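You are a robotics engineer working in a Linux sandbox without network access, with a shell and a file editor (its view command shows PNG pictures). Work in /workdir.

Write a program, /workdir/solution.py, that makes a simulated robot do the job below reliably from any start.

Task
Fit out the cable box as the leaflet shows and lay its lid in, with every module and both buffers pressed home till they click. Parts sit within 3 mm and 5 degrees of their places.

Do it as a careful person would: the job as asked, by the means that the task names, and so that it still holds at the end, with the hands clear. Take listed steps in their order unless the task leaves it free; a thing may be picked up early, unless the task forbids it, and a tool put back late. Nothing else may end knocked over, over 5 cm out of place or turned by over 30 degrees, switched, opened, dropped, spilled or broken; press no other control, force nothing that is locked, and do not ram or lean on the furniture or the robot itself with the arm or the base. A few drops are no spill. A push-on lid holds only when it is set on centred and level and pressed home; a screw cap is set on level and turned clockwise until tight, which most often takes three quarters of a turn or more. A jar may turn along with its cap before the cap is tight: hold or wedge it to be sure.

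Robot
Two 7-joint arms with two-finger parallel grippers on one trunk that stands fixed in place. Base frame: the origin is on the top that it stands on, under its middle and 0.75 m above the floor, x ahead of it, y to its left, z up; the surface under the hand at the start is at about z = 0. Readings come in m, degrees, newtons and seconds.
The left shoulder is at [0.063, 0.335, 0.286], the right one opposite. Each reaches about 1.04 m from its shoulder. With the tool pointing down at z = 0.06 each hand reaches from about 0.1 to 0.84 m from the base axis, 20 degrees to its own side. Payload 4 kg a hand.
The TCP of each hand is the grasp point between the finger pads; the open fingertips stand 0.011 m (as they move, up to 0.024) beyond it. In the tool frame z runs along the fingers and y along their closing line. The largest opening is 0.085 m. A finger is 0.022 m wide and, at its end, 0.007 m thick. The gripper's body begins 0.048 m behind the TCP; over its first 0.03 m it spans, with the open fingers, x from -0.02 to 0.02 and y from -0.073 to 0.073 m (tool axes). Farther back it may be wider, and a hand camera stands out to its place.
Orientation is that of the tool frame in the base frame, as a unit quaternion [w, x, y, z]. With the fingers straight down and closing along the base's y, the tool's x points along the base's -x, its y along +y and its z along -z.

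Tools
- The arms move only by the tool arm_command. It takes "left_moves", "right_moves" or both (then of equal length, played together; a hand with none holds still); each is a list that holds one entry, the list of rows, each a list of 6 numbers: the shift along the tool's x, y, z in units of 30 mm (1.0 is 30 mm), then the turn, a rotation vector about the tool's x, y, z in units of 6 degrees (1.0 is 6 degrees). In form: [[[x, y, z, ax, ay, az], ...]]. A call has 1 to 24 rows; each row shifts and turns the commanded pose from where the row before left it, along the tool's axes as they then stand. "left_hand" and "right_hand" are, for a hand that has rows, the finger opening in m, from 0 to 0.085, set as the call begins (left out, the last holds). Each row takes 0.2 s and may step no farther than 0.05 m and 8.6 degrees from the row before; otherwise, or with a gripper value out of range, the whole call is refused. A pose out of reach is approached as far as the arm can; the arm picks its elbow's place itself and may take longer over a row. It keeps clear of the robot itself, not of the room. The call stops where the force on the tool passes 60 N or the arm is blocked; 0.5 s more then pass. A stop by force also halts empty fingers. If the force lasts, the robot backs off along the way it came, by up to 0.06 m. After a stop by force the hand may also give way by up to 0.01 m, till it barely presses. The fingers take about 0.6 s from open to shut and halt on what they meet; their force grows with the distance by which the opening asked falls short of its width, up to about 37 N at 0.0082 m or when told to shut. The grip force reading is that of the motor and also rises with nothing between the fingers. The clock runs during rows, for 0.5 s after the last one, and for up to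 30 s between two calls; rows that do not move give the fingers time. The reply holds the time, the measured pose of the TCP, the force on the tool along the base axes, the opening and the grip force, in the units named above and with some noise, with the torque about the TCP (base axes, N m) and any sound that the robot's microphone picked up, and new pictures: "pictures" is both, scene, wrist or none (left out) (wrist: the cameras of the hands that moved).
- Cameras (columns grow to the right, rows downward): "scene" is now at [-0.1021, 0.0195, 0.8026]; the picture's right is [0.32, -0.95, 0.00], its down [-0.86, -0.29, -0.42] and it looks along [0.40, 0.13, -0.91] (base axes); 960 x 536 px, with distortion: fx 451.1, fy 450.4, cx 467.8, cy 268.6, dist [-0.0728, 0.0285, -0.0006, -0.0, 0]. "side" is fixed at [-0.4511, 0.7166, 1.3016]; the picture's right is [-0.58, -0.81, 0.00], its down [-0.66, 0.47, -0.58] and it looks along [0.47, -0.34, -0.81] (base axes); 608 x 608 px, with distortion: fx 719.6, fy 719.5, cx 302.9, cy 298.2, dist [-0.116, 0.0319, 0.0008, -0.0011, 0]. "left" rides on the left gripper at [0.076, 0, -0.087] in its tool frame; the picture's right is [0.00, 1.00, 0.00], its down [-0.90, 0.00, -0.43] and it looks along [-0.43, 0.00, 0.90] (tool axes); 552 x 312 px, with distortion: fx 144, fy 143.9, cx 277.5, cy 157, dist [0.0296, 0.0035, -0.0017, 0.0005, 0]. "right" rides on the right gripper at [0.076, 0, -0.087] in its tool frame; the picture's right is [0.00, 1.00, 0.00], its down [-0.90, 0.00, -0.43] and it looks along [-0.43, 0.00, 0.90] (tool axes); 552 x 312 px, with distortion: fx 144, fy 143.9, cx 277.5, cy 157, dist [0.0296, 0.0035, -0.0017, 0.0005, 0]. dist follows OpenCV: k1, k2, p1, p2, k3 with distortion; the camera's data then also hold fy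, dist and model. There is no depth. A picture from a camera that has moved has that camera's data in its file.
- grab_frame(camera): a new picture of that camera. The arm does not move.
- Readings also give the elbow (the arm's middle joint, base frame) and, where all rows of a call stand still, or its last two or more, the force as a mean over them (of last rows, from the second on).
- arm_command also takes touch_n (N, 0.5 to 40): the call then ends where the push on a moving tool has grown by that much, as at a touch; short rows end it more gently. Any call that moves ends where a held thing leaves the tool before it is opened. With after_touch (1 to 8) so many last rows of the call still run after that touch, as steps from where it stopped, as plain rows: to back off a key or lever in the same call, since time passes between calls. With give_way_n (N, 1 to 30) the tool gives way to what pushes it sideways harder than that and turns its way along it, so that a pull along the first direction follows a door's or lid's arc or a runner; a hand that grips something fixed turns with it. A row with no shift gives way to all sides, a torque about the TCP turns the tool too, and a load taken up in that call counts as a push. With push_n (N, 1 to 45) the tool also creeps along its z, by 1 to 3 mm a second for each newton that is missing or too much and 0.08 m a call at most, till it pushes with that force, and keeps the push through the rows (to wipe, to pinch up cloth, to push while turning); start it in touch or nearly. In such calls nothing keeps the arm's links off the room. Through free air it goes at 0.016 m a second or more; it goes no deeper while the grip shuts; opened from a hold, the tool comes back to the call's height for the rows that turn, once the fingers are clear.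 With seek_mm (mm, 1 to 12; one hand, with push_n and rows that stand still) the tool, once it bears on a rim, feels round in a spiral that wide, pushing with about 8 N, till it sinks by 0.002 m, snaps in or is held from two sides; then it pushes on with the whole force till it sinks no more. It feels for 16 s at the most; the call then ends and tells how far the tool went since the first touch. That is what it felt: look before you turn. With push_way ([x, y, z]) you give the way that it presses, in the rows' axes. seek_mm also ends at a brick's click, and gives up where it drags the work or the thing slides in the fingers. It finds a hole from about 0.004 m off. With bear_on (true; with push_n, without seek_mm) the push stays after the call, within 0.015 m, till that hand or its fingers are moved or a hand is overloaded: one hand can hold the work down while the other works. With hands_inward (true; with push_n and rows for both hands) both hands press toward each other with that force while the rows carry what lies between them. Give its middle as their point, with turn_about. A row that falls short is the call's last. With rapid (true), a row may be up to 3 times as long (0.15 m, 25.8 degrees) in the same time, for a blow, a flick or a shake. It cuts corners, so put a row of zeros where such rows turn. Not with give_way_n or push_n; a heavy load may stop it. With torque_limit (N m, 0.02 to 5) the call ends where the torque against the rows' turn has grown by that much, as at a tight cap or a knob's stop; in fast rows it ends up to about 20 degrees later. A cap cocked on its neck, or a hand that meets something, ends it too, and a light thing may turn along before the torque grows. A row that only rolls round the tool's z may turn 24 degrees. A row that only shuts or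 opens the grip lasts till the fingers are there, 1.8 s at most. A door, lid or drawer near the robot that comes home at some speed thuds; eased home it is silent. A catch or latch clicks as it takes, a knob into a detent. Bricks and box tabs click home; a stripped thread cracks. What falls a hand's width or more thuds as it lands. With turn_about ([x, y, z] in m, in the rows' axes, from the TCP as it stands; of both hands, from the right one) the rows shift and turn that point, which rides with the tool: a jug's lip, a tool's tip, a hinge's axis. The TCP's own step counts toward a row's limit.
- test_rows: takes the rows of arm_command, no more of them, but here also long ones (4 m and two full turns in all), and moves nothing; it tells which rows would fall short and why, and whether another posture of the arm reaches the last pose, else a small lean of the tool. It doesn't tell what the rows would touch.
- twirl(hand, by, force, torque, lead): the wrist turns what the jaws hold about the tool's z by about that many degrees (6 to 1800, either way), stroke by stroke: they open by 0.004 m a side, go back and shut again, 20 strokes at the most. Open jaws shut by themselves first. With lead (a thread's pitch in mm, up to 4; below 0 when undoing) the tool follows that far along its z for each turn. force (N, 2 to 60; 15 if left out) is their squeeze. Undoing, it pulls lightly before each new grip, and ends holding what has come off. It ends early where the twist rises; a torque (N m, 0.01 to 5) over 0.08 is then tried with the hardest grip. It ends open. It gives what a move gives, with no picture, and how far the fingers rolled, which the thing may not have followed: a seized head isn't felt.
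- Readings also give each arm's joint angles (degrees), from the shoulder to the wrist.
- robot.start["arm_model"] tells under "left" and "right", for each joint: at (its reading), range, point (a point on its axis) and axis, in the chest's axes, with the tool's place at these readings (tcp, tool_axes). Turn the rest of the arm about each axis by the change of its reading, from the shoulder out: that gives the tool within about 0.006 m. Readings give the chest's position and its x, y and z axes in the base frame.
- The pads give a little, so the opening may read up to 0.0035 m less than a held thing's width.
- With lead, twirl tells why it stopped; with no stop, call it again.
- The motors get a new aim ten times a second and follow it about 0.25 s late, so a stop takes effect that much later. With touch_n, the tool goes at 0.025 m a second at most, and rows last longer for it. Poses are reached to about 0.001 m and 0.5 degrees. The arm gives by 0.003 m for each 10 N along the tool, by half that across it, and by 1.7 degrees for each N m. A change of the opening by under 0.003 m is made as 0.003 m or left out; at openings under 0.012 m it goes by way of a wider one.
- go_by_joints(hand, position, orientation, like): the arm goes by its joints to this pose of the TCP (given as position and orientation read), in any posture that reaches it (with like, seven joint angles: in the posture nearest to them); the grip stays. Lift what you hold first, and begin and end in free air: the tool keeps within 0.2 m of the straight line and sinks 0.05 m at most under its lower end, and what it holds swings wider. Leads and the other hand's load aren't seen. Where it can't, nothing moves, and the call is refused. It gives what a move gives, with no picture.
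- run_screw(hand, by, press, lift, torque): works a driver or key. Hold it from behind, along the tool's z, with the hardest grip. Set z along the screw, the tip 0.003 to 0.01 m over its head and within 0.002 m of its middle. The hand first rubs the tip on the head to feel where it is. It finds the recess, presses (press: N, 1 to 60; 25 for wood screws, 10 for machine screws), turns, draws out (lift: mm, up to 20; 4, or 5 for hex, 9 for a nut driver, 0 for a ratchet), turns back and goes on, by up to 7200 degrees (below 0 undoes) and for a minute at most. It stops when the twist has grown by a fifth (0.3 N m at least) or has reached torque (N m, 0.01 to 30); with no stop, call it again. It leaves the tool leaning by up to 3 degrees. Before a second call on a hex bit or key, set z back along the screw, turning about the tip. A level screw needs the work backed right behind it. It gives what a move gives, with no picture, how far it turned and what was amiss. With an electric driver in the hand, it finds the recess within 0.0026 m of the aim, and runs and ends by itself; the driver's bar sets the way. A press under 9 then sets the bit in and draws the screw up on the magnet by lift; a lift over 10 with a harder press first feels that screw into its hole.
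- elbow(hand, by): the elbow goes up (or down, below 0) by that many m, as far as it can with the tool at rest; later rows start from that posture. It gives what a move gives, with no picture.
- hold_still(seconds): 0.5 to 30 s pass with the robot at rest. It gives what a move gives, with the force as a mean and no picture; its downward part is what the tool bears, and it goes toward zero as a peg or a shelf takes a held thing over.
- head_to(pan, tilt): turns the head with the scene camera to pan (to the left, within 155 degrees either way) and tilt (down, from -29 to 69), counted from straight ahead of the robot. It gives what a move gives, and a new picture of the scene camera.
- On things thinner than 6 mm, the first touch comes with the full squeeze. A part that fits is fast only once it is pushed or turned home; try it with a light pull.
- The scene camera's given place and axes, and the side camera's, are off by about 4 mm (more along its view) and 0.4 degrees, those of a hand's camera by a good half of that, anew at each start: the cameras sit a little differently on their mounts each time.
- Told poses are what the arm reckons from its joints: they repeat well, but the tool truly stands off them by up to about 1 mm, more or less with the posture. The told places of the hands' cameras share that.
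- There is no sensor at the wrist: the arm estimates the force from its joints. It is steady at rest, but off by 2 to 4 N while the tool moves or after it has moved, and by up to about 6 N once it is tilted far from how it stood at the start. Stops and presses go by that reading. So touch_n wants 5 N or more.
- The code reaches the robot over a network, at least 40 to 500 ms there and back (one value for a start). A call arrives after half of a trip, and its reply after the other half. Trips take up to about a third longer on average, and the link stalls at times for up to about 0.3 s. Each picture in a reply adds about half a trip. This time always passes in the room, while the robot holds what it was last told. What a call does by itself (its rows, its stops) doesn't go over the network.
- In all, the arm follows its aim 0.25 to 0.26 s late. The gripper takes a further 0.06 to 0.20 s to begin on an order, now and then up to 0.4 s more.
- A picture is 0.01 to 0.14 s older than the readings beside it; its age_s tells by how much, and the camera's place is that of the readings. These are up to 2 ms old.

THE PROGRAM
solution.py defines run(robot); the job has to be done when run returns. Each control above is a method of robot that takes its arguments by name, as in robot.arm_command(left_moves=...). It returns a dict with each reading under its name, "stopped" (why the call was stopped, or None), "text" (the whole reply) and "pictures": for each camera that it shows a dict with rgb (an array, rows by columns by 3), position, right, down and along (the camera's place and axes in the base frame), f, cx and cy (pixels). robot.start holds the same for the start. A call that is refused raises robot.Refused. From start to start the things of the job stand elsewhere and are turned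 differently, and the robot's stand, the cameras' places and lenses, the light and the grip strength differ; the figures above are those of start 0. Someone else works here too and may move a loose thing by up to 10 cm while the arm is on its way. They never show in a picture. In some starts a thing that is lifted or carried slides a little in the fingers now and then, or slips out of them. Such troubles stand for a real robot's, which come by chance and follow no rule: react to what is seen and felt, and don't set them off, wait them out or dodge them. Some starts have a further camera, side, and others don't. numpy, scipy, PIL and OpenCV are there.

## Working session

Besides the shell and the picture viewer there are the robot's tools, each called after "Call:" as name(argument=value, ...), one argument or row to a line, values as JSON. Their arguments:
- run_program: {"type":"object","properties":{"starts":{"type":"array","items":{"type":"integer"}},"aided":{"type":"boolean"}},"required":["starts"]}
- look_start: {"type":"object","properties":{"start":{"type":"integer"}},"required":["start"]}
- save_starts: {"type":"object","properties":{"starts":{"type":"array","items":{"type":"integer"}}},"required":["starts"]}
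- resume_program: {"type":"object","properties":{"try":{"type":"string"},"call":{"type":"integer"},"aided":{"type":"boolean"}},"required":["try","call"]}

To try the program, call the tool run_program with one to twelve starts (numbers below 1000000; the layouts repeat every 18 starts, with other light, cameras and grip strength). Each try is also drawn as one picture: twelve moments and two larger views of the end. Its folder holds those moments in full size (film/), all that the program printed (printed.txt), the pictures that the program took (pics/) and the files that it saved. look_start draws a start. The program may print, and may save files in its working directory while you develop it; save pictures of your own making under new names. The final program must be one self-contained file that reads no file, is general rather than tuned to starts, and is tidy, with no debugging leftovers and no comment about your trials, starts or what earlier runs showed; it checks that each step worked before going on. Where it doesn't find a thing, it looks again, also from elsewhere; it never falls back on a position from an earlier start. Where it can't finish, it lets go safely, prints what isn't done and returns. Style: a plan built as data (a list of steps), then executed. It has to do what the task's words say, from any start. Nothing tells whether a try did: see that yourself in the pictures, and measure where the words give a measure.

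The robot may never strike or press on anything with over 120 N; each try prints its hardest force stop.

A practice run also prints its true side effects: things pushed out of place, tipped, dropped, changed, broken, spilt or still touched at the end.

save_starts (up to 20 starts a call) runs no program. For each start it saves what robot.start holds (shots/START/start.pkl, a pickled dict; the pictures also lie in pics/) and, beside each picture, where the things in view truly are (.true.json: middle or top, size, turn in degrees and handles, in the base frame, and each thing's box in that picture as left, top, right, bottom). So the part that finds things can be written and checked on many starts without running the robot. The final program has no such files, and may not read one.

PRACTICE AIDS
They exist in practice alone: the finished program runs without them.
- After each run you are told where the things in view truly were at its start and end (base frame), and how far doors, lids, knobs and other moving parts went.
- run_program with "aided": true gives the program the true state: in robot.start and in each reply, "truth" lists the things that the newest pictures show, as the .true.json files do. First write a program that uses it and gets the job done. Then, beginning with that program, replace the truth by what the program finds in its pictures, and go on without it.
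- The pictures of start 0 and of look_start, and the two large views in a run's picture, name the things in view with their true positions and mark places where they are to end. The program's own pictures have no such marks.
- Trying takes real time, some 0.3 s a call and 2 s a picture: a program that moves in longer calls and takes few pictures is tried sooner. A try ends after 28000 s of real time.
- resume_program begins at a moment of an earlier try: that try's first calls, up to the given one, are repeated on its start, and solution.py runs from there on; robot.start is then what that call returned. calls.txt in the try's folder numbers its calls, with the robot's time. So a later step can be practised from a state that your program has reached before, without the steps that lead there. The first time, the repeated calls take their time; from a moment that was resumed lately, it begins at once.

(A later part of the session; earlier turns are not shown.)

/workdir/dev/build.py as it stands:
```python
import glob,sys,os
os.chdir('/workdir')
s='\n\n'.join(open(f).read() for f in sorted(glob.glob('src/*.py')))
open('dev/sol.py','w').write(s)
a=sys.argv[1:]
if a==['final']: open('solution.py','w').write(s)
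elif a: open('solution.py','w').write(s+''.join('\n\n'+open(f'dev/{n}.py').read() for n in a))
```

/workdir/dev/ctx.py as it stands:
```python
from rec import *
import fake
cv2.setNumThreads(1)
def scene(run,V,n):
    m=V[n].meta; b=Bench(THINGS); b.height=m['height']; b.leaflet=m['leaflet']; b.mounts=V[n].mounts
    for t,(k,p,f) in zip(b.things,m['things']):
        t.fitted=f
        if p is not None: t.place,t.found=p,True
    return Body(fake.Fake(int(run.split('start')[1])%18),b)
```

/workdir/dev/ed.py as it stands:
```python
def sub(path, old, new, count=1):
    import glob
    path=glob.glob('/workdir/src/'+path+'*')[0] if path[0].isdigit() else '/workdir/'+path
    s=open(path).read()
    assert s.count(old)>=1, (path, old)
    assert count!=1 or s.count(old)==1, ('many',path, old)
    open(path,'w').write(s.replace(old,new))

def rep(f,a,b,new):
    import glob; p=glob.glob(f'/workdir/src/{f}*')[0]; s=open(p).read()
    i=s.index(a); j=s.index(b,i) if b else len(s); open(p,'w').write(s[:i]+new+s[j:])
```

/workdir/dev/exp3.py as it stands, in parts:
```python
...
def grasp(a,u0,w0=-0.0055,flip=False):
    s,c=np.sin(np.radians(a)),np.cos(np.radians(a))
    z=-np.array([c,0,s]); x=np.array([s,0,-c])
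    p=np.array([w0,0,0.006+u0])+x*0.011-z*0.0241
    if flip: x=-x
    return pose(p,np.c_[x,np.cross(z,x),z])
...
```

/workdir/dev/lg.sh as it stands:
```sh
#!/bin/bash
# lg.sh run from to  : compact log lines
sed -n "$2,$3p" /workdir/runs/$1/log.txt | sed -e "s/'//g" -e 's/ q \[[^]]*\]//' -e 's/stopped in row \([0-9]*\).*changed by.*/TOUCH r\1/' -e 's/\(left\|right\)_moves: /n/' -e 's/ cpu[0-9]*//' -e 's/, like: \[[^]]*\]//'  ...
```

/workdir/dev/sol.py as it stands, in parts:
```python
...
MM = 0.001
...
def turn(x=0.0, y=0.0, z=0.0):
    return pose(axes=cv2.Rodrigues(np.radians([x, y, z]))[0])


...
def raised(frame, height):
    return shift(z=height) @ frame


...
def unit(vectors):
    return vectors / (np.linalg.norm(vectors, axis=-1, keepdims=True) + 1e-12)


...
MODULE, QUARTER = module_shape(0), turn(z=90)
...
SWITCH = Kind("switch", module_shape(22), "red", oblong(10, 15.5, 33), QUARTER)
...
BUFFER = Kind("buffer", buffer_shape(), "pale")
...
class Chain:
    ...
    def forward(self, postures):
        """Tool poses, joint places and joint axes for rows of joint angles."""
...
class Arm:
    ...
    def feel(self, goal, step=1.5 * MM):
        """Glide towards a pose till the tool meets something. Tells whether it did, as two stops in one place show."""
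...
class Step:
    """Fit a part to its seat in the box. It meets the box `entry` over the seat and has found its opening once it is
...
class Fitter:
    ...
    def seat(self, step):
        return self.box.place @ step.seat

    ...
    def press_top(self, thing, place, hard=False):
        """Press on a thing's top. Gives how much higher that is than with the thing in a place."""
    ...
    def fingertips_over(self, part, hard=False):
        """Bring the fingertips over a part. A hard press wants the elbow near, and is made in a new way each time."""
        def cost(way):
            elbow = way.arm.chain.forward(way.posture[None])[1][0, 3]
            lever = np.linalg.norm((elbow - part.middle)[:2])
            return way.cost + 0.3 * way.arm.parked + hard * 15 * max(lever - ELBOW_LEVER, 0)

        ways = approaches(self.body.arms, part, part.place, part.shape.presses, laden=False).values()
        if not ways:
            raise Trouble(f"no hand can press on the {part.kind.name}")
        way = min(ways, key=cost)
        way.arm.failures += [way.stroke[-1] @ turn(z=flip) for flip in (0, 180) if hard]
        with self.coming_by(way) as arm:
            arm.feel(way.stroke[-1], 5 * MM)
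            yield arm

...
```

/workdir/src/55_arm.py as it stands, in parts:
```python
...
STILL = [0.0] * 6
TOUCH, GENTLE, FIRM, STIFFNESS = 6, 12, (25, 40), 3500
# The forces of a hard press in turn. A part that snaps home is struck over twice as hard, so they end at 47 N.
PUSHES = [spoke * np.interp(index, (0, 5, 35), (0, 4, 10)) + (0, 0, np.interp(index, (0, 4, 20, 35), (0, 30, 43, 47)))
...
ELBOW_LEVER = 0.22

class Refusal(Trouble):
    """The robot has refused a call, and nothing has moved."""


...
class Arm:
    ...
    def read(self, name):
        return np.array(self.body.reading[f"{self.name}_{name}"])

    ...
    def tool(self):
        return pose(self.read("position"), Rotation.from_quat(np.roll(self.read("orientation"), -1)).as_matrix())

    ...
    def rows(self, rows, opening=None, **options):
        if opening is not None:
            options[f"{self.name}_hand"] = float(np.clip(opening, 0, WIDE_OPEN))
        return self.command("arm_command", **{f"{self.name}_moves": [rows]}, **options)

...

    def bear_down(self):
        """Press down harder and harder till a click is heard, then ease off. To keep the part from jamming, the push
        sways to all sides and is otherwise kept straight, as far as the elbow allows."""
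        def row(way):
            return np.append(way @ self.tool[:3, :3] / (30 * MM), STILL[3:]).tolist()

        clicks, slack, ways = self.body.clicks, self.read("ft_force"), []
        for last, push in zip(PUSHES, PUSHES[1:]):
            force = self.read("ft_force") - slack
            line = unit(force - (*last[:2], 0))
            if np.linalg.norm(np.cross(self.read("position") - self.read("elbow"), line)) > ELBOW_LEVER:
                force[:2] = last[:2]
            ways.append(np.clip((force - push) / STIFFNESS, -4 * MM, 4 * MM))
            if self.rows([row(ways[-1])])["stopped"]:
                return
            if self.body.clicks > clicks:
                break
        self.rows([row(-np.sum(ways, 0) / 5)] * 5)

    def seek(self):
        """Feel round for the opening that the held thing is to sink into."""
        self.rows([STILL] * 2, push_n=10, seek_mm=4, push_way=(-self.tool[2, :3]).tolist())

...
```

```bash
cd /workdir/dev && cat ed.py && python - <<'EOF'
from ed import sub, rep
import re
p='/workdir/src/55_arm.py'
s=open(p).read()
a=s.index("# The forces of a hard press in turn."); b=s.index("class Refusal")
s=s[:a]+'''# The forces of a hard press in turn, aside and down. A part that snaps home is struck far harder, so they end at 41 N.
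PUSHES = [(0, 14), (0, 24)] + [(13 * (-1) ** sweep, down) for sweep, down in enumerate((28, 31, 34, 37, 39, 41, 41))
                               for _ in range(5)]
# The torque that the elbow bears without giving up.
ELBOW_TORQUE = 11


'''+s[b:]
a=s.index("    def bear_down(self):"); b=s.index("    def seek(self):")
s=s[:a]+'''    def bear_down(self):
        """Press down harder and harder till a click is heard, then ease off. A part tilts and jams under the edge of
        the fingertips, so the push rocks across that edge. It leans outward where the elbow would else give up."""
        def bend(way):
            return self.rows([np.append(way @ self.tool[:3, :3] / (4 * 30 * MM), STILL[3:]).tolist()] * 4)["stopped"]

        clicks, slack, ways = self.body.clicks, self.read("ft_force") * (1, 1, 0), []
        across, forearm = unit(np.cross(self.tool[:3, 1], (0, 0, 1))), self.read("position") - self.read("elbow")
        outward = unit(forearm * (1, 1, 0))
        for aside, down in PUSHES:
            push = across * aside + (0, 0, down)
            push -= outward * max(push @ outward + (ELBOW_TORQUE - down * forearm @ outward) / forearm[2], 0)
            ways.append(np.clip((self.read("ft_force") - slack - push) / STIFFNESS, -4 * MM, 4 * MM))
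            if bend(ways[-1]):
                return
            if self.body.clicks > clicks:
                break
        bend(-np.sum(ways, 0))

'''+s[b:]
open(p,'w').write(s)
sub('75','''        """Bring the fingertips over a part. A hard press wants the elbow near, and is made in a new way each time."""
        def cost(way):
            elbow = way.arm.chain.forward(way.posture[None])[1][0, 3]
            lever = np.linalg.norm((elbow - part.middle)[:2])
            return way.cost + 0.3 * way.arm.parked + hard * 15 * max(lever - ELBOW_LEVER, 0)
''','''        """Bring the fingertips over a part. A hard press wants them flat and the elbow near, and is made in a new way
        each time."""
        def cost(way):
            elbow = way.arm.chain.forward(way.posture[None])[1][0, 3]
            lever, leaning = np.linalg.norm((elbow - part.middle)[:2]), way.grasp.tool[2, 2] > -0.99
            return way.cost + 0.3 * way.arm.parked + hard * (15 * max(lever - 0.22, 0) + 1.2 * leaning)
''')
EOF
cd /workdir && awk 'length>120' src/*.py; grep -n ELBOW src/*.py; python dev/build.py harness resume x_five; cat dev/resume.txt
```

```text
def sub(path, old, new, count=1):
    import glob
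    path=glob.glob('/workdir/src/'+path+'*')[0] if path[0].isdigit() else '/workdir/'+path
    s=open(path).read()
    assert s.count(old)>=1, (path, old)
    assert count!=1 or s.count(old)==1, ('many',path, old)
    open(path,'w').write(s.replace(old,new))

def rep(f,a,b,new):
    import glob; p=glob.glob(f'/workdir/src/{f}*')[0]; s=open(p).read()
    i=s.index(a); j=s.index(b,i) if b else len(s); open(p,'w').write(s[:i]+new+s[j:])
src/45_planner.py:6:ELBOW_UP_FOLDS = ((8, 139, 33), (22, 118, 40), (-8, 130, 58), (8, 90, 82))
src/45_planner.py:73:            postures += [folded(swing, fold, roll) for fold in ELBOW_UP_FOLDS + UPRIGHT_FOLDS
src/55_arm.py:10:ELBOW_TORQUE = 11
src/55_arm.py:180:            push -= outward * max(push @ outward + (ELBOW_TORQUE - down * forearm @ outward) / forearm[2], 0)
056_start159 0
```

Call:
resume_program(
  try="056_start159",
  call=82,
)

```text
start 159: the program ran to its end; ended at 801 s after 252 calls; force stops 0; side effects: none; picture: runs/059_start159/film.png
truly, at the start (base frame, m): cable box middle [0.293, -0.203, 0.025], turned -43.0 degrees; cord grommet middle [-0.096, -0.014, 0.011], turned 26.0 degrees; cord grommet middle [0.065, -0.122, 0.011], turned 123.0 degrees; flap frame middle [0.256, 0.064, 0.007], turned -44.0 degrees; flap lid middle [0.569, -0.216, 0.005], turned -39.0 degrees; switch module middle [0.436, -0.487, 0.013], turned 136.0 degrees; socket module middle [0.491, -0.555, 0.013], turned -151.0 degrees; socket module middle [0.246, -0.399, 0.013], turned 155.0 degrees; charger module middle [0.47, -0.409, 0.013], turned 173.0 degrees; data module middle [0.567, -0.473, 0.013], turned 91.0 degrees; lid buffer middle [0.234, -0.295, 0.003], turned 40.0 degrees; lid buffer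 middle [0.022, -0.233, 0.003], turned -27.0 degrees; cable box leaflet middle [0.537, 0.059, 0.129], turned -44.0 degrees
truly, at the end (base frame, m): cable box middle [0.293, -0.203, 0.025], turned -43.0 degrees; cord grommet middle [-0.096, -0.014, 0.011], turned 26.0 degrees; cord grommet middle [0.065, -0.122, 0.011], turned 123.0 degrees; flap frame middle [0.256, 0.064, 0.007], turned -44.0 degrees; flap lid middle [0.569, -0.216, 0.005], turned -39.0 degrees; switch module middle [0.221, -0.119, 0.021], turned 137.0 degrees; socket module middle [0.302, -0.194, 0.021], turned 137.0 degrees; socket module middle [0.261, -0.157, 0.021], turned 137.0 degrees; charger module middle [0.342, -0.232, 0.021], turned 137.0 degrees; data module middle [0.382, -0.27, 0.021], turned 137.0 degrees; lid buffer middle [0.194, -0.237, 0.003], turned -67.0 degrees; lid buffer middle [0.022, -0.233, 0.003], turned -27.0 degrees
```

```bash
cd /workdir/dev && sed -i "s/_moves': 1\\\\}/_moves': [14]\\\\}/" t_hard.py && grep -n fullmatch t_hard.py && OMP_NUM_THREADS=1 python t_hard.py 59 2>&1 | cut -c1-200; ./lg.sh 059_start159 1 400 | grep "{n4}\|STEP\|snap" | cut -c1-120
```

```text
20:        if m and re.fullmatch(r"\{'\w+_moves': [14]\}", m.group(2)):
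059_159  c125  switch   tilt    1 w 22 SNAP F  35 lat   3 drop  2.8 slid 1.4  | aside 0.3 high 6.9 askew 1.1
059_159  c179  socket   tilt    1 w  0 SNAP F  28 lat   4 drop  3.6 slid 8.0  | aside 0.0 high 0.0 askew 0.0
059_159  c263  charger  tilt    1 w  0 SNAP F  28 lat  10 drop  3.7 slid 3.5  | aside 0.2 high 6.4 askew 1.5
059_159  c315  data     tilt    2 w  0 SNAP F  35 lat   0 drop  4.3 slid 3.4  | aside 0.3 high 6.4 askew 1.9
STEP click the switch into bay 1 call 82
c99 t345 arm {n4} (434.5 -487.6 104.2 -133.9 0.4) F [-1.8, 1.2, 1.2] w44.8
c125 t399 arm {n4} (220.3 -121.1 68.0 -133.3 1.3) F [-1.2, -0.6, 11.3] w22.4
c126 t401 arm {n4} (220.2 -121.4 67.5 -133.2 1.5) F [-2.0, -0.3, 20.5] w22.8
c127 t403 arm {n4} (221.6 -121.3 66.4 -133.3 1.3) F [-4.7, -1.9, 22.6] w20.8
c128 t405 arm {n4} (222.3 -120.1 65.9 -133.2 1.2) F [-5.7, -2.6, 27.5] w20.0
c129 t406 arm {n4} (222.5 -119.9 65.8 -133.3 1.0) F [-7.6, -4.8, 28.5] w20.0
c130 t408 arm {n4} (222.5 -119.9 65.8 -133.3 1.0) F [-7.5, -4.7, 28.5] w20.0
c131 t409 arm {n4} (222.5 -119.7 65.8 -133.3 0.8) F [-8.0, -5.8, 29.0] w20.0
c132 t411 arm {n4} (222.4 -120.3 65.6 -133.2 1.2) F [-3.3, -1.5, 27.1] w20.0
c133 t413 arm {n4} (221.9 -120.8 65.3 -133.2 1.9) F [1.1, 3.1, 27.0] w20.4
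c134 t414 arm {n4} (221.7 -121.0 65.3 -133.3 2.1) F [3.3, 4.7, 28.7] w20.0
c135 t416 arm {n4} (221.6 -121.1 65.3 -133.3 2.4) F [5.3, 6.4, 30.6] w20.4
c136 t417 arm {n4} (221.5 -121.3 65.2 -133.3 2.7) F [5.4, 9.2, 29.7] w20.4
c137 t419 arm {n4} (221.7 -121.3 65.2 -133.3 2.3) F [0.4, 3.2, 34.9] w20.8
c138 t421 arm {n4} (222.7 -119.3 62.4 -133.3 1.7) F [-2.0, 1.8, 6.6] w20.0 [heard: snap] stopped in row 4 (right hand): 
c140 t425 arm {n4} (222.8 -119.5 81.5 -133.3 1.8) F [-0.9, 2.0, 0.9] w21.6
STEP click a socket into bay 2 call 141
c156 t452 arm {n4} (248.4 -400.5 103.2 -205.3 14.8) F [1.0, 0.8, 0.9] w44.8
c170 t480 arm {n4} (263.0 -159.6 66.7 -223.0 15.1) F [-1.0, 2.6, -0.4] w56.8
c179 t497 arm {n4} (261.4 -157.1 67.7 -133.2 0.6) F [-2.9, -0.1, 9.8] w0.0
c180 t498 arm {n4} (261.3 -157.1 66.4 -133.1 0.5) F [-2.5, 2.7, 20.6] w0.0
c181 t500 arm {n4} (261.4 -156.4 65.8 -133.2 0.9) F [-4.7, -2.8, 26.5] w0.0
c182 t501 arm {n4} (262.6 -155.0 65.6 -133.2 1.0) F [-5.4, -1.5, 25.4] w0.0
c183 t503 arm {n4} (263.4 -153.6 65.6 -133.1 1.1) F [-7.8, -3.0, 28.6] w0.0
c184 t504 arm {n4} (264.7 -151.9 65.5 -133.2 1.1) F [-6.8, -2.0, 23.7] w0.0
c185 t506 arm {n4} (265.9 -150.3 65.5 -133.1 1.1) F [-8.7, -4.2, 27.2] w0.0
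c186 t508 arm {n4} (265.7 -150.3 65.4 -133.1 0.7) F [-3.9, -0.3, 28.1] w0.0
c187 t509 arm {n4} (265.3 -151.4 61.8 -133.1 0.6) F [1.2, 3.3, 19.3] w0.0 [heard: snap]
c188 t511 arm {n4} (260.5 -157.5 67.9 -133.2 0.6) F [-2.0, 1.4, 0.4] w0.0
STEP click a socket into bay 3 call 191
c218 t574 arm {n23, touch_n: 25} (301.7 -195.0 44.5 -223.2 0.2) F [-0.5, 1.7, -0.7] w44.8 [heard: snap] TOUCH r16
c220 t577 arm {n4} (301.9 -194.4 67.4 -223.2 0.2) F [-0.5, 1.6, 0.7] w56.8
STEP click the charger into bay 4 call 222
c263 t664 arm {n4} (340.8 -232.7 67.5 -133.1 1.3) F [-3.5, 2.2, 10.5] w0.0
c264 t666 arm {n4} (340.5 -233.3 66.6 -133.1 1.4) F [-4.8, 1.9, 20.9] w0.0
c265 t667 arm {n4} (340.7 -232.7 66.3 -133.2 1.2) F [-5.6, -1.4, 24.1] w0.0
c266 t669 arm {n4} (341.5 -231.5 65.8 -133.3 1.0) F [-6.6, -4.1, 25.8] w0.0
c267 t670 arm {n4} (343.2 -230.5 65.5 -133.3 0.8) F [-7.9, -4.9, 27.3] w0.0
c268 t672 arm {n4} (343.4 -230.4 65.5 -133.3 0.8) F [-8.9, -4.2, 28.0] w0.0
c269 t673 arm {n4} (345.0 -228.6 61.8 -133.3 0.9) F [-3.4, -0.5, 17.5] w0.0 [heard: snap]
c270 t675 arm {n4} (340.3 -233.0 67.1 -133.3 1.4) F [-0.3, 0.8, 1.8] w0.0
c272 t681 arm {n4} (340.1 -233.2 82.4 -133.3 1.4) F [-1.5, 2.9, 0.8] w0.0
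STEP click the data module into bay 5 call 273
c302 t736 arm {n4} (381.8 -270.3 65.9 -223.6 0.3) F [-0.7, 2.0, 1.5] w57.6
c315 t764 arm {n4} (380.9 -270.5 67.7 -133.8 1.5) F [-3.4, 2.8, 9.9] w0.0
c316 t766 arm {n4} (381.5 -270.9 67.3 -133.7 1.6) F [-6.1, 2.4, 17.9] w0.0
c317 t767 arm {n4} (381.8 -270.7 66.6 -133.8 1.5) F [-7.2, -0.8, 23.7] w0.0
c318 t769 arm {n4} (382.7 -269.6 66.4 -133.9 1.3) F [-6.3, -3.6, 26.1] w0.0
c319 t770 arm {n4} (384.0 -268.3 66.0 -133.9 1.3) F [-6.0, -4.8, 26.5] w0.0
c320 t772 arm {n4} (384.9 -267.6 66.1 -133.9 1.4) F [-7.6, -4.4, 27.3] w0.0
c321 t774 arm {n4} (386.6 -266.5 65.9 -133.8 1.6) F [-7.5, -2.2, 28.6] w0.0
c322 t775 arm {n4} (386.3 -267.0 65.8 -133.8 1.8) F [-3.5, 5.2, 28.5] w0.0
c323 t777 arm {n4} (385.7 -267.5 65.8 -133.7 1.8) F [-0.3, 8.5, 29.2] w0.0
c324 t778 arm {n4} (385.1 -268.1 65.6 -133.7 1.9) F [2.0, 9.5, 28.3] w0.0
c325 t780 arm {n4} (384.6 -269.1 65.8 -133.7 1.9) F [2.6, 9.6, 31.2] w0.0
c326 t781 arm {n4} (384.1 -269.9 65.6 -133.7 2.0) F [4.7, 7.6, 30.8] w0.0
c327 t783 arm {n4} (384.2 -269.8 65.6 -133.8 1.6) F [-0.2, 0.0, 34.7] w0.0
c328 t785 arm {n4} (384.7 -268.5 61.3 -133.8 1.3) F [-3.2, 0.0, 26.5] w0.0 [heard: snap]
c329 t786 arm {n4} (381.3 -270.4 67.7 -133.9 1.7) F [-0.4, 1.7, 2.4] w0.0
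c331 t792 arm {n4} (381.6 -270.5 81.6 -133.8 1.7) F [0.3, 3.1, 1.7] w0.0
```

```bash
cd /workdir/dev && grep "c138 \|c137 " ../runs/059_start159/log.txt | cut -c1-400; python - <<'EOF'
from ed import sub, rep
rep('55','    def bear_down(self):','    def seek(self):','''    def bear_down(self):
        """Press down harder and harder till a click is heard, then ease off. A part tilts and jams under the edge of
        the fingertips, so the push rocks across that edge. It leans outward where the elbow would else give up."""
        def bend(way):
            return self.rows([np.append(way @ self.tool[:3, :3] / (4 * 30 * MM), STILL[3:]).tolist()] * 4)["stopped"]

        clicks, start, slack, ways = self.body.clicks, self.read("position"), self.read("ft_force"), []
        across, forearm = unit(np.cross(self.tool[:3, 1], (0, 0, 1))), start - self.read("elbow")
        outward = unit(forearm * (1, 1, 0))
        for aside, down in PUSHES:
            push = across * (aside + STIFFNESS * (self.read("position") - start) @ across) + (0, 0, down)
            push -= outward * max(push @ outward + (ELBOW_TORQUE - down * forearm @ outward) / forearm[2], 0)
            ways.append(np.clip((self.read("ft_force") - slack * (1, 1, 0) - push) / STIFFNESS, -4 * MM, 4 * MM))
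            if bend(ways[-1]):
                return
            if self.body.clicks > clicks:
                break
        bend(-np.sum(ways, 0))

''')
EOF
```

```text
   c137 t419 cpu4 arm {'right_moves': 4} (221.7 -121.3 65.2 | yaw -133.3 tilt 2.3) q [49, 22, -2, 140, 0, 15, -5] F [0.4, 3.2, 34.9] w20.8   
   c138 t421 cpu5 arm {'right_moves': 4} (222.7 -119.3 62.4 | yaw -133.3 tilt 1.7) q [48, 24, -3, 139, 0, 16, -4] F [-2.0, 1.8, 6.6] w20.0 ['heard: snap'] stopped in row 4 (right hand): the held thing left the tool; the commanded pose is now the measured one 
```

```bash
cd /workdir && cat > dev/x_lean.py <<'EOF'
for _s in (MODULE, SWITCH.shape, BUFFER.shape):
    _s.presses = [g for g in _s.presses if g.tool[2, 2] > -0.99]
EOF
python dev/build.py harness resume x_five x_lean; awk 'length>120' src/*.py
```

```text
(no output)
```

Call:
resume_program(
  try="056_start159",
  call=82,
)

```text
start 159: the program ran to its end; ended at 836 s after 276 calls; force stops 1, the hardest at 60 N; side effects: none; picture: runs/060_start159/film.png
truly, at the start (base frame, m): cable box middle [0.293, -0.203, 0.025], turned -43.0 degrees; cord grommet middle [-0.096, -0.014, 0.011], turned 26.0 degrees; cord grommet middle [0.065, -0.122, 0.011], turned 123.0 degrees; flap frame middle [0.256, 0.064, 0.007], turned -44.0 degrees; flap lid middle [0.569, -0.216, 0.005], turned -39.0 degrees; switch module middle [0.436, -0.487, 0.013], turned 136.0 degrees; socket module middle [0.491, -0.555, 0.013], turned -151.0 degrees; socket module middle [0.246, -0.399, 0.013], turned 155.0 degrees; charger module middle [0.47, -0.409, 0.013], turned 173.0 degrees; data module middle [0.567, -0.473, 0.013], turned 91.0 degrees; lid buffer middle [0.234, -0.295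, 0.003], turned 40.0 degrees; lid buffer middle [0.022, -0.233, 0.003], turned -27.0 degrees; cable box leaflet middle [0.537, 0.059, 0.129], turned -44.0 degrees
truly, at the end (base frame, m): cable box middle [0.293, -0.204, 0.025], turned -43.0 degrees; cord grommet middle [-0.096, -0.014, 0.011], turned 26.0 degrees; cord grommet middle [0.065, -0.122, 0.011], turned 123.0 degrees; flap frame middle [0.256, 0.064, 0.007], turned -44.0 degrees; flap lid middle [0.569, -0.216, 0.005], turned -39.0 degrees; switch module middle [0.221, -0.12, 0.021], turned 137.0 degrees; socket module middle [0.301, -0.195, 0.021], turned 137.0 degrees; socket module middle [0.261, -0.157, 0.021], turned 137.0 degrees; charger module middle [0.341, -0.232, 0.021], turned 137.0 degrees; data module middle [0.381, -0.27, 0.021], turned 137.0 degrees; lid buffer middle [0.194, -0.237, 0.003], turned -67.0 degrees; lid buffer middle [0.022, -0.233, 0.003], turned -27.0 degrees
```

```bash
cd /workdir/dev && OMP_NUM_THREADS=1 python t_hard.py 60 2>&1 | cut -c1-200; ./lg.sh 060_start159 1 500 | grep "{n4}\|STEP\|snap" | sed -e 's/ t[0-9]* arm//' | cut -c1-110
```

```text
060_159  c126  switch   tilt   14 w 22 SNAP F  40 lat   4 drop  3.3 slid 0.4  | aside 0.4 high 7.0 askew 0.7
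060_159  c189  socket   tilt   15 w  0 SNAP F  30 lat  10 drop  4.0 slid 1.8  | aside 0.0 high 0.0 askew 0.0
060_159  c277  charger  tilt   14 w  0 SNAP F  30 lat  13 drop  3.9 slid 1.8 PEAK 60 | aside 0.4 high 6.5 askew 1.3
060_159  c333  data     tilt   14 w  0 SNAP F  34 lat   6 drop  3.8 slid 1.7  | aside 0.1 high 6.5 askew 1.2
STEP click the switch into bay 1 call 82
c99 {n4} (434.5 -487.6 104.2 -133.9 0.4) F [-1.8, 1.2, 1.2] w44.8
c126 {n4} (218.5 -121.8 69.8 -133.4 14.5) F [-1.6, -0.1, 11.2] w22.4
c127 {n4} (218.6 -121.6 69.2 -133.4 14.1) F [0.6, -1.6, 21.2] w22.8
c128 {n4} (219.1 -121.5 69.0 -133.3 14.5) F [-2.9, -3.6, 24.5] w22.8
c129 {n4} (219.8 -121.2 68.7 -133.3 14.7) F [-5.5, -4.3, 27.2] w22.8
c130 {n4} (219.8 -121.1 68.7 -133.3 14.9) F [-6.2, -5.4, 27.5] w22.8
c131 {n4} (219.8 -121.1 68.7 -133.3 14.9) F [-6.1, -5.3, 27.5] w22.8
c132 {n4} (219.9 -121.1 68.7 -133.3 14.9) F [-6.1, -5.3, 27.4] w22.8
c133 {n4} (219.9 -120.9 68.6 -133.2 13.8) F [-0.8, 1.9, 29.1] w19.6
c134 {n4} (219.6 -121.2 68.6 -133.3 13.0) F [3.3, 6.2, 27.7] w19.6
c135 {n4} (219.5 -121.3 68.5 -133.3 12.7) F [5.4, 8.2, 29.2] w19.2
c136 {n4} (218.9 -121.5 68.6 -133.4 12.3) F [7.8, 10.8, 28.2] w18.8
c137 {n4} (218.3 -122.1 67.8 -133.4 12.3) F [7.5, 10.1, 29.2] w18.8
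c138 {n4} (218.8 -121.6 67.5 -133.2 12.9) F [1.8, 6.2, 35.3] w18.8
c139 {n4} (219.1 -121.5 67.4 -133.3 13.9) F [0.2, -0.4, 34.7] w18.8
c140 {n4} (219.2 -121.4 67.5 -133.2 14.3) F [-4.0, -1.6, 35.5] w18.8
c141 {n4} (219.4 -121.3 67.5 -133.2 14.5) F [-6.0, -2.1, 35.9] w18.8
c142 {n4} (219.4 -121.2 67.5 -133.2 14.7) F [-5.9, -3.1, 33.4] w18.8
c143 {n4} (219.2 -121.4 67.4 -133.2 14.0) F [0.1, -0.2, 36.1] w18.8
c144 {n4} (219.0 -121.7 67.3 -133.2 13.0) F [2.2, 6.4, 34.2] w18.8
c145 {n4} (218.8 -121.8 67.2 -133.3 12.7) F [6.6, 6.8, 35.4] w18.8
c146 {n4} (218.7 -121.9 67.2 -133.2 12.5) F [6.7, 8.3, 35.0] w18.8
c147 {n4} (218.7 -122.0 67.2 -133.2 12.4) F [6.4, 9.3, 37.4] w18.8
c148 {n4} (218.9 -121.7 67.2 -133.2 13.2) F [1.3, 3.3, 39.6] w18.8
c149 {n4} (219.5 -121.7 63.9 -133.4 13.9) F [1.6, 1.3, 4.9] w23.6 [heard: snap] stopped in row 4 (right hand):
c151 {n4} (218.6 -122.5 83.8 -133.4 13.8) F [-0.5, 2.0, 0.6] w22.0
STEP click a socket into bay 2 call 152
c180 {n4} (264.9 -160.4 66.2 -223.0 14.8) F [-0.3, 2.4, 1.5] w56.8
c189 {n4} (258.0 -160.1 69.6 -133.3 15.1) F [-1.6, -1.4, 11.7] w0.0
c190 {n4} (258.7 -159.2 68.7 -133.3 15.0) F [-1.8, 0.2, 17.9] w0.0
c191 {n4} (258.5 -158.4 68.2 -133.3 15.2) F [-2.8, -3.0, 24.3] w0.0
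c192 {n4} (258.6 -158.3 68.2 -133.4 15.4) F [-5.1, -4.4, 28.2] w0.0
c193 {n4} (258.6 -158.3 68.2 -133.4 15.4) F [-5.0, -4.4, 28.0] w0.0
c194 {n4} (259.0 -157.7 68.2 -133.4 15.4) F [-6.3, -4.8, 28.2] w0.0
c195 {n4} (259.1 -157.7 68.2 -133.4 15.4) F [-6.1, -4.7, 27.9] w0.0
c196 {n4} (258.8 -157.9 68.1 -133.4 14.4) F [0.1, 1.1, 28.6] w0.0
c197 {n4} (258.6 -158.1 68.0 -133.3 13.9) F [1.4, 5.4, 27.6] w0.0
c198 {n4} (258.4 -158.4 67.7 -133.4 13.5) F [5.1, 6.8, 30.5] w0.0
c199 {n4} (256.8 -158.8 67.2 -133.3 13.3) F [4.8, 8.3, 28.5] w0.0
c200 {n4} (256.4 -159.2 67.2 -133.3 13.2) F [4.1, 8.9, 30.0] w0.0
c201 {n4} (253.6 -162.6 63.2 -133.3 14.9) F [-1.2, -1.2, 25.8] w0.0 [heard: snap]
c202 {n4} (257.7 -160.4 69.0 -133.3 15.2) F [-0.3, 2.6, 1.2] w0.0
STEP click a socket into bay 3 call 205
c220 {n4} (490.9 -555.5 103.4 -151.3 0.1) F [-1.3, 1.2, 0.0] w44.8
c232 {n23, touch_n: 25} (301.0 -195.3 44.6 -223.4 0.5) F [-2.3, 3.0, 0.4] w44.8 [heard: snap] TOUCH r15
c234 {n4} (301.5 -195.6 68.8 -223.4 0.5) F [-1.3, 1.3, 0.0] w56.8
STEP click the charger into bay 4 call 236
c251 {n4} (469.5 -409.0 104.5 -186.8 0.2) F [-1.4, 1.7, -0.1] w44.8
c277 {n4} (337.7 -236.1 69.5 -133.3 14.0) F [-2.1, 3.0, 10.6] w0.0
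c278 {n4} (338.5 -236.0 68.9 -133.4 13.7) F [-1.2, 2.8, 16.8] w0.0
c279 {n4} (339.3 -235.3 68.0 -133.5 14.0) F [-3.4, -0.9, 25.7] w0.0
c280 {n4} (339.3 -235.3 68.0 -133.5 14.0) F [-3.4, -0.9, 25.6] w0.0
c281 {n4} (339.6 -235.1 68.0 -133.3 14.2) F [-5.6, -1.8, 29.1] w0.0
c282 {n4} (339.7 -235.1 68.0 -133.3 14.0) F [-5.3, -0.3, 26.4] w0.0
c283 {n4} (339.7 -235.1 67.9 -133.3 14.0) F [-5.7, -0.4, 29.0] w0.0
c284 {n4} (339.5 -235.3 67.8 -133.2 13.1) F [0.6, 5.9, 27.3] w0.0
c285 {n4} (339.3 -235.6 67.7 -133.1 12.4) F [3.0, 11.1, 28.1] w0.0
c286 {n4} (339.1 -236.0 67.8 -133.3 12.2) F [5.1, 12.2, 29.1] w0.0
c287 {n4} (338.0 -237.8 67.3 -133.3 12.2) F [6.7, 11.8, 29.4] w0.0
c288 {n4} (337.9 -237.9 67.3 -133.3 12.2) F [6.7, 10.7, 29.7] w0.0
c289 {n4} (336.5 -239.6 63.4 -133.3 13.6) F [-0.3, 1.4, 2.2] w0.0 [heard: snap] stopped in row 4 (right hand):
c291 {n4} (335.6 -238.8 84.0 -133.4 13.5) F [-0.2, 3.2, -0.3] w0.0
STEP click the data module into bay 5 call 292
c333 {n4} (377.7 -273.9 69.8 -133.9 14.0) F [-2.7, 1.1, 9.8] w0.0
c334 {n4} (378.5 -273.5 69.2 -133.9 13.8) F [-2.5, 0.7, 17.8] w0.0
c335 {n4} (379.5 -273.6 68.6 -133.9 14.0) F [-3.7, -2.0, 26.4] w0.0
c336 {n4} (379.5 -273.6 68.6 -133.9 14.0) F [-3.7, -2.0, 26.2] w0.0
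c337 {n4} (379.7 -273.5 68.6 -134.0 14.2) F [-6.1, -2.9, 28.6] w0.0
c338 {n4} (379.7 -273.4 68.6 -134.0 14.2) F [-6.0, -2.8, 28.5] w0.0
c339 {n4} (379.7 -273.4 68.6 -134.0 14.1) F [-5.9, -2.7, 28.4] w0.0
c340 {n4} (379.5 -273.6 68.5 -133.8 13.4) F [-3.4, 3.7, 29.0] w0.0
c341 {n4} (379.2 -274.0 68.2 -133.7 12.6) F [1.7, 8.5, 26.2] w0.0
c342 {n4} (378.3 -274.8 67.8 -133.8 12.3) F [4.7, 8.1, 28.3] w0.0
c343 {n4} (377.6 -276.2 67.4 -133.8 12.3) F [6.2, 8.1, 29.1] w0.0
c344 {n4} (377.6 -276.3 67.4 -133.8 12.5) F [4.5, 7.0, 32.4] w0.0
c345 {n4} (378.0 -275.9 67.3 -134.0 13.3) F [0.3, 0.6, 33.9] w0.0
c346 {n4} (378.2 -275.3 67.4 -134.1 14.0) F [-4.3, -5.1, 35.5] w0.0
c347 {n4} (378.4 -275.2 67.4 -134.0 14.2) F [-7.2, -4.5, 37.4] w0.0
c348 {n4} (379.4 -274.1 67.3 -134.1 14.3) F [-5.8, -4.5, 34.9] w0.0
c349 {n4} (379.9 -273.7 67.2 -134.1 14.3) F [-6.2, -3.7, 35.2] w0.0
c350 {n4} (379.7 -273.9 67.1 -133.9 13.5) F [-3.3, 1.8, 31.2] w0.0
c351 {n4} (379.4 -274.2 67.0 -133.8 12.7) F [0.7, 5.8, 34.1] w0.0
c352 {n4} (375.3 -278.4 63.2 -133.8 13.0) F [0.2, 6.6, 26.6] w0.0 [heard: snap]
c353 {n4} (377.3 -273.6 68.6 -133.9 14.1) F [-2.6, 2.8, 1.9] w0.0
c355 {n4} (377.0 -273.8 83.0 -133.9 14.0) F [-1.9, 2.2, 1.5] w0.0
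```

```bash
cd /workdir && cat src/80_plan.py; grep -n "clicks" src/*.py | cut -c1-160
```

```text
# ---------------------------------------------------------------- the plan, as the leaflet has it

THINGS = (BOX, FRAME, LID, SWITCH, CHARGER, HOLDER, SOCKET, SOCKET, GROMMET, GROMMET, DATA, BUFFER, BUFFER)

MODULE_FIT = dict(entry=16 * MM, catch=13 * MM, clicks=True)
GROMMET_FIT = dict(entry=30 * MM, catch=9 * MM)
FRAME_FIT = dict(entry=15 * MM, catch=6 * MM)
BUFFER_FIT = dict(entry=5.7 * MM, catch=3.5 * MM, clicks=True, ledge=5.5 * MM)
LID_FIT = dict(entry=4 * MM, catch=3.2 * MM, flush=True)

PLAN = [
    Step("click the switch into bay 1", SWITCH, shift(-0.110, 0.012, 0.008), **MODULE_FIT),
    Step("click a socket into bay 2", SOCKET, shift(-0.055, 0.012, 0.008), **MODULE_FIT),
    Step("click a socket into bay 3", SOCKET, shift(0.0, 0.012, 0.008), **MODULE_FIT),
    Step("click the charger into bay 4", CHARGER, shift(0.055, 0.012, 0.008), **MODULE_FIT),
    Step("click the data module into bay 5", DATA, shift(0.110, 0.012, 0.008), **MODULE_FIT),
    Step("slide a grommet into the left notch", GROMMET, shift(-0.1585, 0.0, 0.028), **GROMMET_FIT),
    Step("slide a grommet into the right notch", GROMMET, shift(0.1585, 0.0, 0.028), **GROMMET_FIT),
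    Step("set the frame on the box", FRAME, shift(0.0, 0.0, 0.043), **FRAME_FIT),
    Step("click a buffer into the left hole", BUFFER, shift(-0.130, -0.035, 0.043), **BUFFER_FIT),
    Step("click a buffer into the right hole", BUFFER, shift(0.130, -0.035, 0.043), **BUFFER_FIT),
    Step("lay the lid into the frame", LID, shift(0.0, 0.010, 0.061), **LID_FIT),
]


def run(robot):
    fitter = Fitter(Body(robot, Bench(THINGS)))
    steps = list(PLAN)
    try:
        fitter.prepare()
        while steps:
            fitter.make_room(steps)
            fitter.carry_out(steps[0])
            print(f"Done: {steps.pop(0).words}.")
    except Exception as reason:  # Whatever has gone wrong, the hands are still to let go safely.
        print(f"Stopped: {reason}.")
        for step in steps:
            print(f"Not done: {step.words}.")
    fitter.withdraw()
src/55_arm.py:21:        self.robot, self.bench, self.reading, self.clicks = robot, bench, robot.start, 0
src/55_arm.py:34:        self.clicks += ("snap" in sounds or "click" in sounds) - ("pop" in sounds)
src/55_arm.py:175:        clicks, start, slack, ways = self.body.clicks, self.read("position"), self.read("ft_force"), []
src/55_arm.py:184:            if self.body.clicks > clicks:
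src/75_work.py:16:    clicks: bool = False
src/75_work.py:86:        clicks, presses, felt, seated, progress = self.body.clicks, 0, np.inf, False, -1
src/75_work.py:94:                down = not step.clicks and -3 * MM < felt < (1.1 if step.flush else 2.3) * MM and presses >= by_touch
src/75_work.py:98:                elif entered and askew < 20 and presses < (4 if step.clicks else 2):
src/75_work.py:107:            if seated or (step.clicks and self.body.clicks > clicks):
src/75_work.py:116:        felt = self.press_top(part, self.seat(step), hard=step.clicks) - datum
src/75_work.py:313:        clicks = self.body.clicks
src/75_work.py:318:            if step.clicks and height() < min(step.catch + leeway, step.entry - MM):
src/75_work.py:319:                self.press_home(arm, clicks)
src/75_work.py:320:            if self.body.clicks > clicks or height() < (0.7 if leeway or step.clicks else 0.4) * step.catch:
src/75_work.py:325:    def press_home(self, arm, clicks):
src/75_work.py:326:        """Press harder and harder till more than so many clicks have been heard."""
src/75_work.py:329:            if self.body.clicks > clicks:
src/80_plan.py:5:MODULE_FIT = dict(entry=16 * MM, catch=13 * MM, clicks=True)
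src/80_plan.py:8:BUFFER_FIT = dict(entry=5.7 * MM, catch=3.5 * MM, clicks=True, ledge=5.5 * MM)
```

```bash
cd /workdir/dev && python - <<'EOF'
from ed import sub, rep
rep('55','# The forces of a hard press in turn','# The torque that the elbow','''# The forces of a hard press in turn: aside, and down as a share of the hardest.
PUSHES = [(0, 0.35), (0, 0.6)] + [(13 * (-1) ** sweep, min(0.68 + 0.07 * sweep, 1)) for sweep in np.arange(35) // 5]
''')
sub('55','def bear_down(self):','def bear_down(self, hardest):')
sub('55','''        for aside, down in PUSHES:
''','''        for aside, down in np.multiply(PUSHES, (1, hardest)):
''')
sub('75','''    A part that is to lie `flush` is afterwards felt against the frame."""''','''    A part that `clicks` is given a `push` of so many newtons at most; one that is to lie `flush` is afterwards felt
    against the frame."""''')
sub('75','''    clicks: bool = False
''','''    clicks: bool = False
    push: float = 0.0
''')
sub('75','self.press_top(part, self.seat(step), hard=step.clicks)','self.press_top(part, self.seat(step), step.push)')
sub('75','def press_top(self, thing, place, hard=False):','def press_top(self, thing, place, push=0.0):')
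sub('75','''        with self.fingertips_over(thing, hard) as arm:
            if arm.feel(raised(arm.tool, -25 * MM)):
                if hard:
                    arm.bear_down()''','''        with self.fingertips_over(thing, hard=push > 0) as arm:
            if arm.feel(raised(arm.tool, -25 * MM)):
                if push:
                    arm.bear_down(push)''')
sub('80','''MODULE_FIT = dict(entry=16 * MM, catch=13 * MM, clicks=True)''','''# A module drops far as it snaps home, and is then struck much harder than it was pushed.
MODULE_FIT = dict(entry=16 * MM, catch=13 * MM, clicks=True, push=41)''')
sub('80','clicks=True, ledge=5.5 * MM','clicks=True, push=50, ledge=5.5 * MM')
EOF
cd /workdir; awk 'length>120' src/*.py
python dev/build.py && cd dev && cat t_plan.py | head -40
```

```text
from ctx import *; import sys,time,glob,pickle
def world(n):
    f=[p for p in sorted(glob.glob('../runs/0[2-9]*_start*/stock.pkl')) if int(p.split('start')[1].split('/')[0])%18==n][-1]
    things,mounts,h,leaf=pickle.load(open(f,'rb')); b=Bench(THINGS); b.height,b.leaflet=h,leaf
    for t,(k,p) in zip(b.things,things):
        if p is not None: t.place,t.found=p,True
    b.things=[t for t in b.things if t.found or t.kind is not HOLDER]
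    body=Body(fake.Fake(n),b)
    for a in body.arms: a.park()
    return b,body
tilt=lambda w:np.degrees(np.arccos(np.clip(-w.stroke[-1][2,2],-1,1)))
if __name__=='__main__':
  for n in map(int,sys.argv[1:]):
    b,body=world(n); f=Fitter(body); o=[]; t0=time.time()
    shifted=False
    for k,step in enumerate(PLAN):
        org=f.box.place
        for _ in range(3*(k==0)):
            take,place=box_shift(body,PLAN,org)
            if take: o.append('SHIFT '+P(inverse(org)@place)+' %.0fs'%(time.time()-t0)); b.move(f.box,place)
            else: o+=['AWK%d'%PLAN.index(s) for sp in spokes(4) for s in awkward(body,PLAN,f.box.place@pose(sp*4*MM),PLAN)]; break
        parts=[t for t in b.things if t.kind is step.kind and not t.fitted and t.found]
        if not parts: continue
        seat=f.seat(step); part=min(parts,key=lambda t:apart(t.place,seat)); s=step.kind.name[:2]
        try:
            for _ in range(4):
                take,give,place=next_move(body,part,seat,step.entry)
                if not take: take,place=way_out(body,part); s+=' SHOVE%.1f %s'%(take.cost,((place-part.place)[:2,3]*1e3).round()); part.place=place; continue
                a=take.arm; a.held,a.hold,a.grasp=part,inverse(take.grasp.tool),take.grasp; body.reading={**body.reading,a.name+'_grip_width':take.grasp.width}
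                try:
                    r=a.clearance().route(take.posture,give.posture,b.peril,2); pts=a.chain.forward(np.vstack([np.linspace(p,q,9) for p,q in zip(r,r[1:])]))[0][:,:3,3]; x,y,_=within(b.leaflet,pts).T; bo=np.min([x+.6,.6-x,y+.7])*1e3
                    if bo<50 or pts[:,2].max()>.24: s+=' [z%.0f b%.0f]'%(pts[:,2].max()*1e3,bo)
                finally: a.held=None
                part.place=place
                s+=' %s%.1f/%.1f'%(take.arm.name[0].upper(),take.cost,give.cost)+('@%.0f'%tilt(give) if place is seat and tilt(give)>1 else '')
                if place is seat: break
        except Trouble as e: s+=' FAIL(%s)'%str(e)[:28]
        part.place=seat; part.fitted=True; o+=[s]*(step.kind is BUFFER or 'FAIL' in s or '[' in s)
    print(n,'%.0fs'%(time.time()-t0),' | '.join(o),flush=True)
```

```bash
cd /workdir/dev && (OMP_NUM_THREADS=1 timeout 560 python t_plan.py 0 1 2 3 4 5 6 7 8 > p1.txt 2>&1 &) ; OMP_NUM_THREADS=1 timeout 560 python t_plan.py 17 9 10 11 12 13 14 15 16 > p2.txt 2>&1; sleep 5; cut -c1-260 p1.txt p2.txt
```

```text
0 62s bu R2.6/2.2 L2.3/1.6@30
1 62s bu R0.3/0.2 L2.2/1.5@30 | bu R0.1/0.2 R2.2/1.8@30
2 56s bu L2.7/0.1 R2.7/1.5@30
3 98s SHIFT (25.0 0.0 0.0 | yaw -0.0 tilt 0.0) 27s | bu R3.8/1.5@30 | bu R2.5/1.5@30
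4 106s gr [z154 b45] R0.3/1.3@15 | bu L3.2/1.7 R2.9/1.8@30 | bu L3.3/1.7 R2.9/2.0@30
5 111s bu L2.5/1.3 R2.7/1.5@30 | bu L1.4/2.1 [z130 b-81] R2.9/1.5@30
17 92s bu SHOVE3.3 [44.  8.] L1.9/1.7 R2.8/1.5@30 | bu L0.3/0.1 R2.7/1.5@30
9 241s SHIFT (-25.0 0.0 0.0 | yaw 0.0 tilt 0.0) 55s | SHIFT (-0.0 -25.0 0.0 | yaw 0.0 tilt 0.0) 95s | bu R2.3/1.9 R2.2/2.0@30 | bu L3.4/2.6 R0.1/0.1 R2.2/1.6@30
10 106s bu L2.2/2.2 L2.9/1.5@30 | bu L2.8/1.3 R2.1/1.5@30
11 93s bu L1.4/1.3 R2.6/1.5@30 | bu R1.3/1.4 R2.6/1.5@30
```

```bash
cd /workdir && python dev/build.py harness && cp -r src dev/src061
```

```text
(no output)
```

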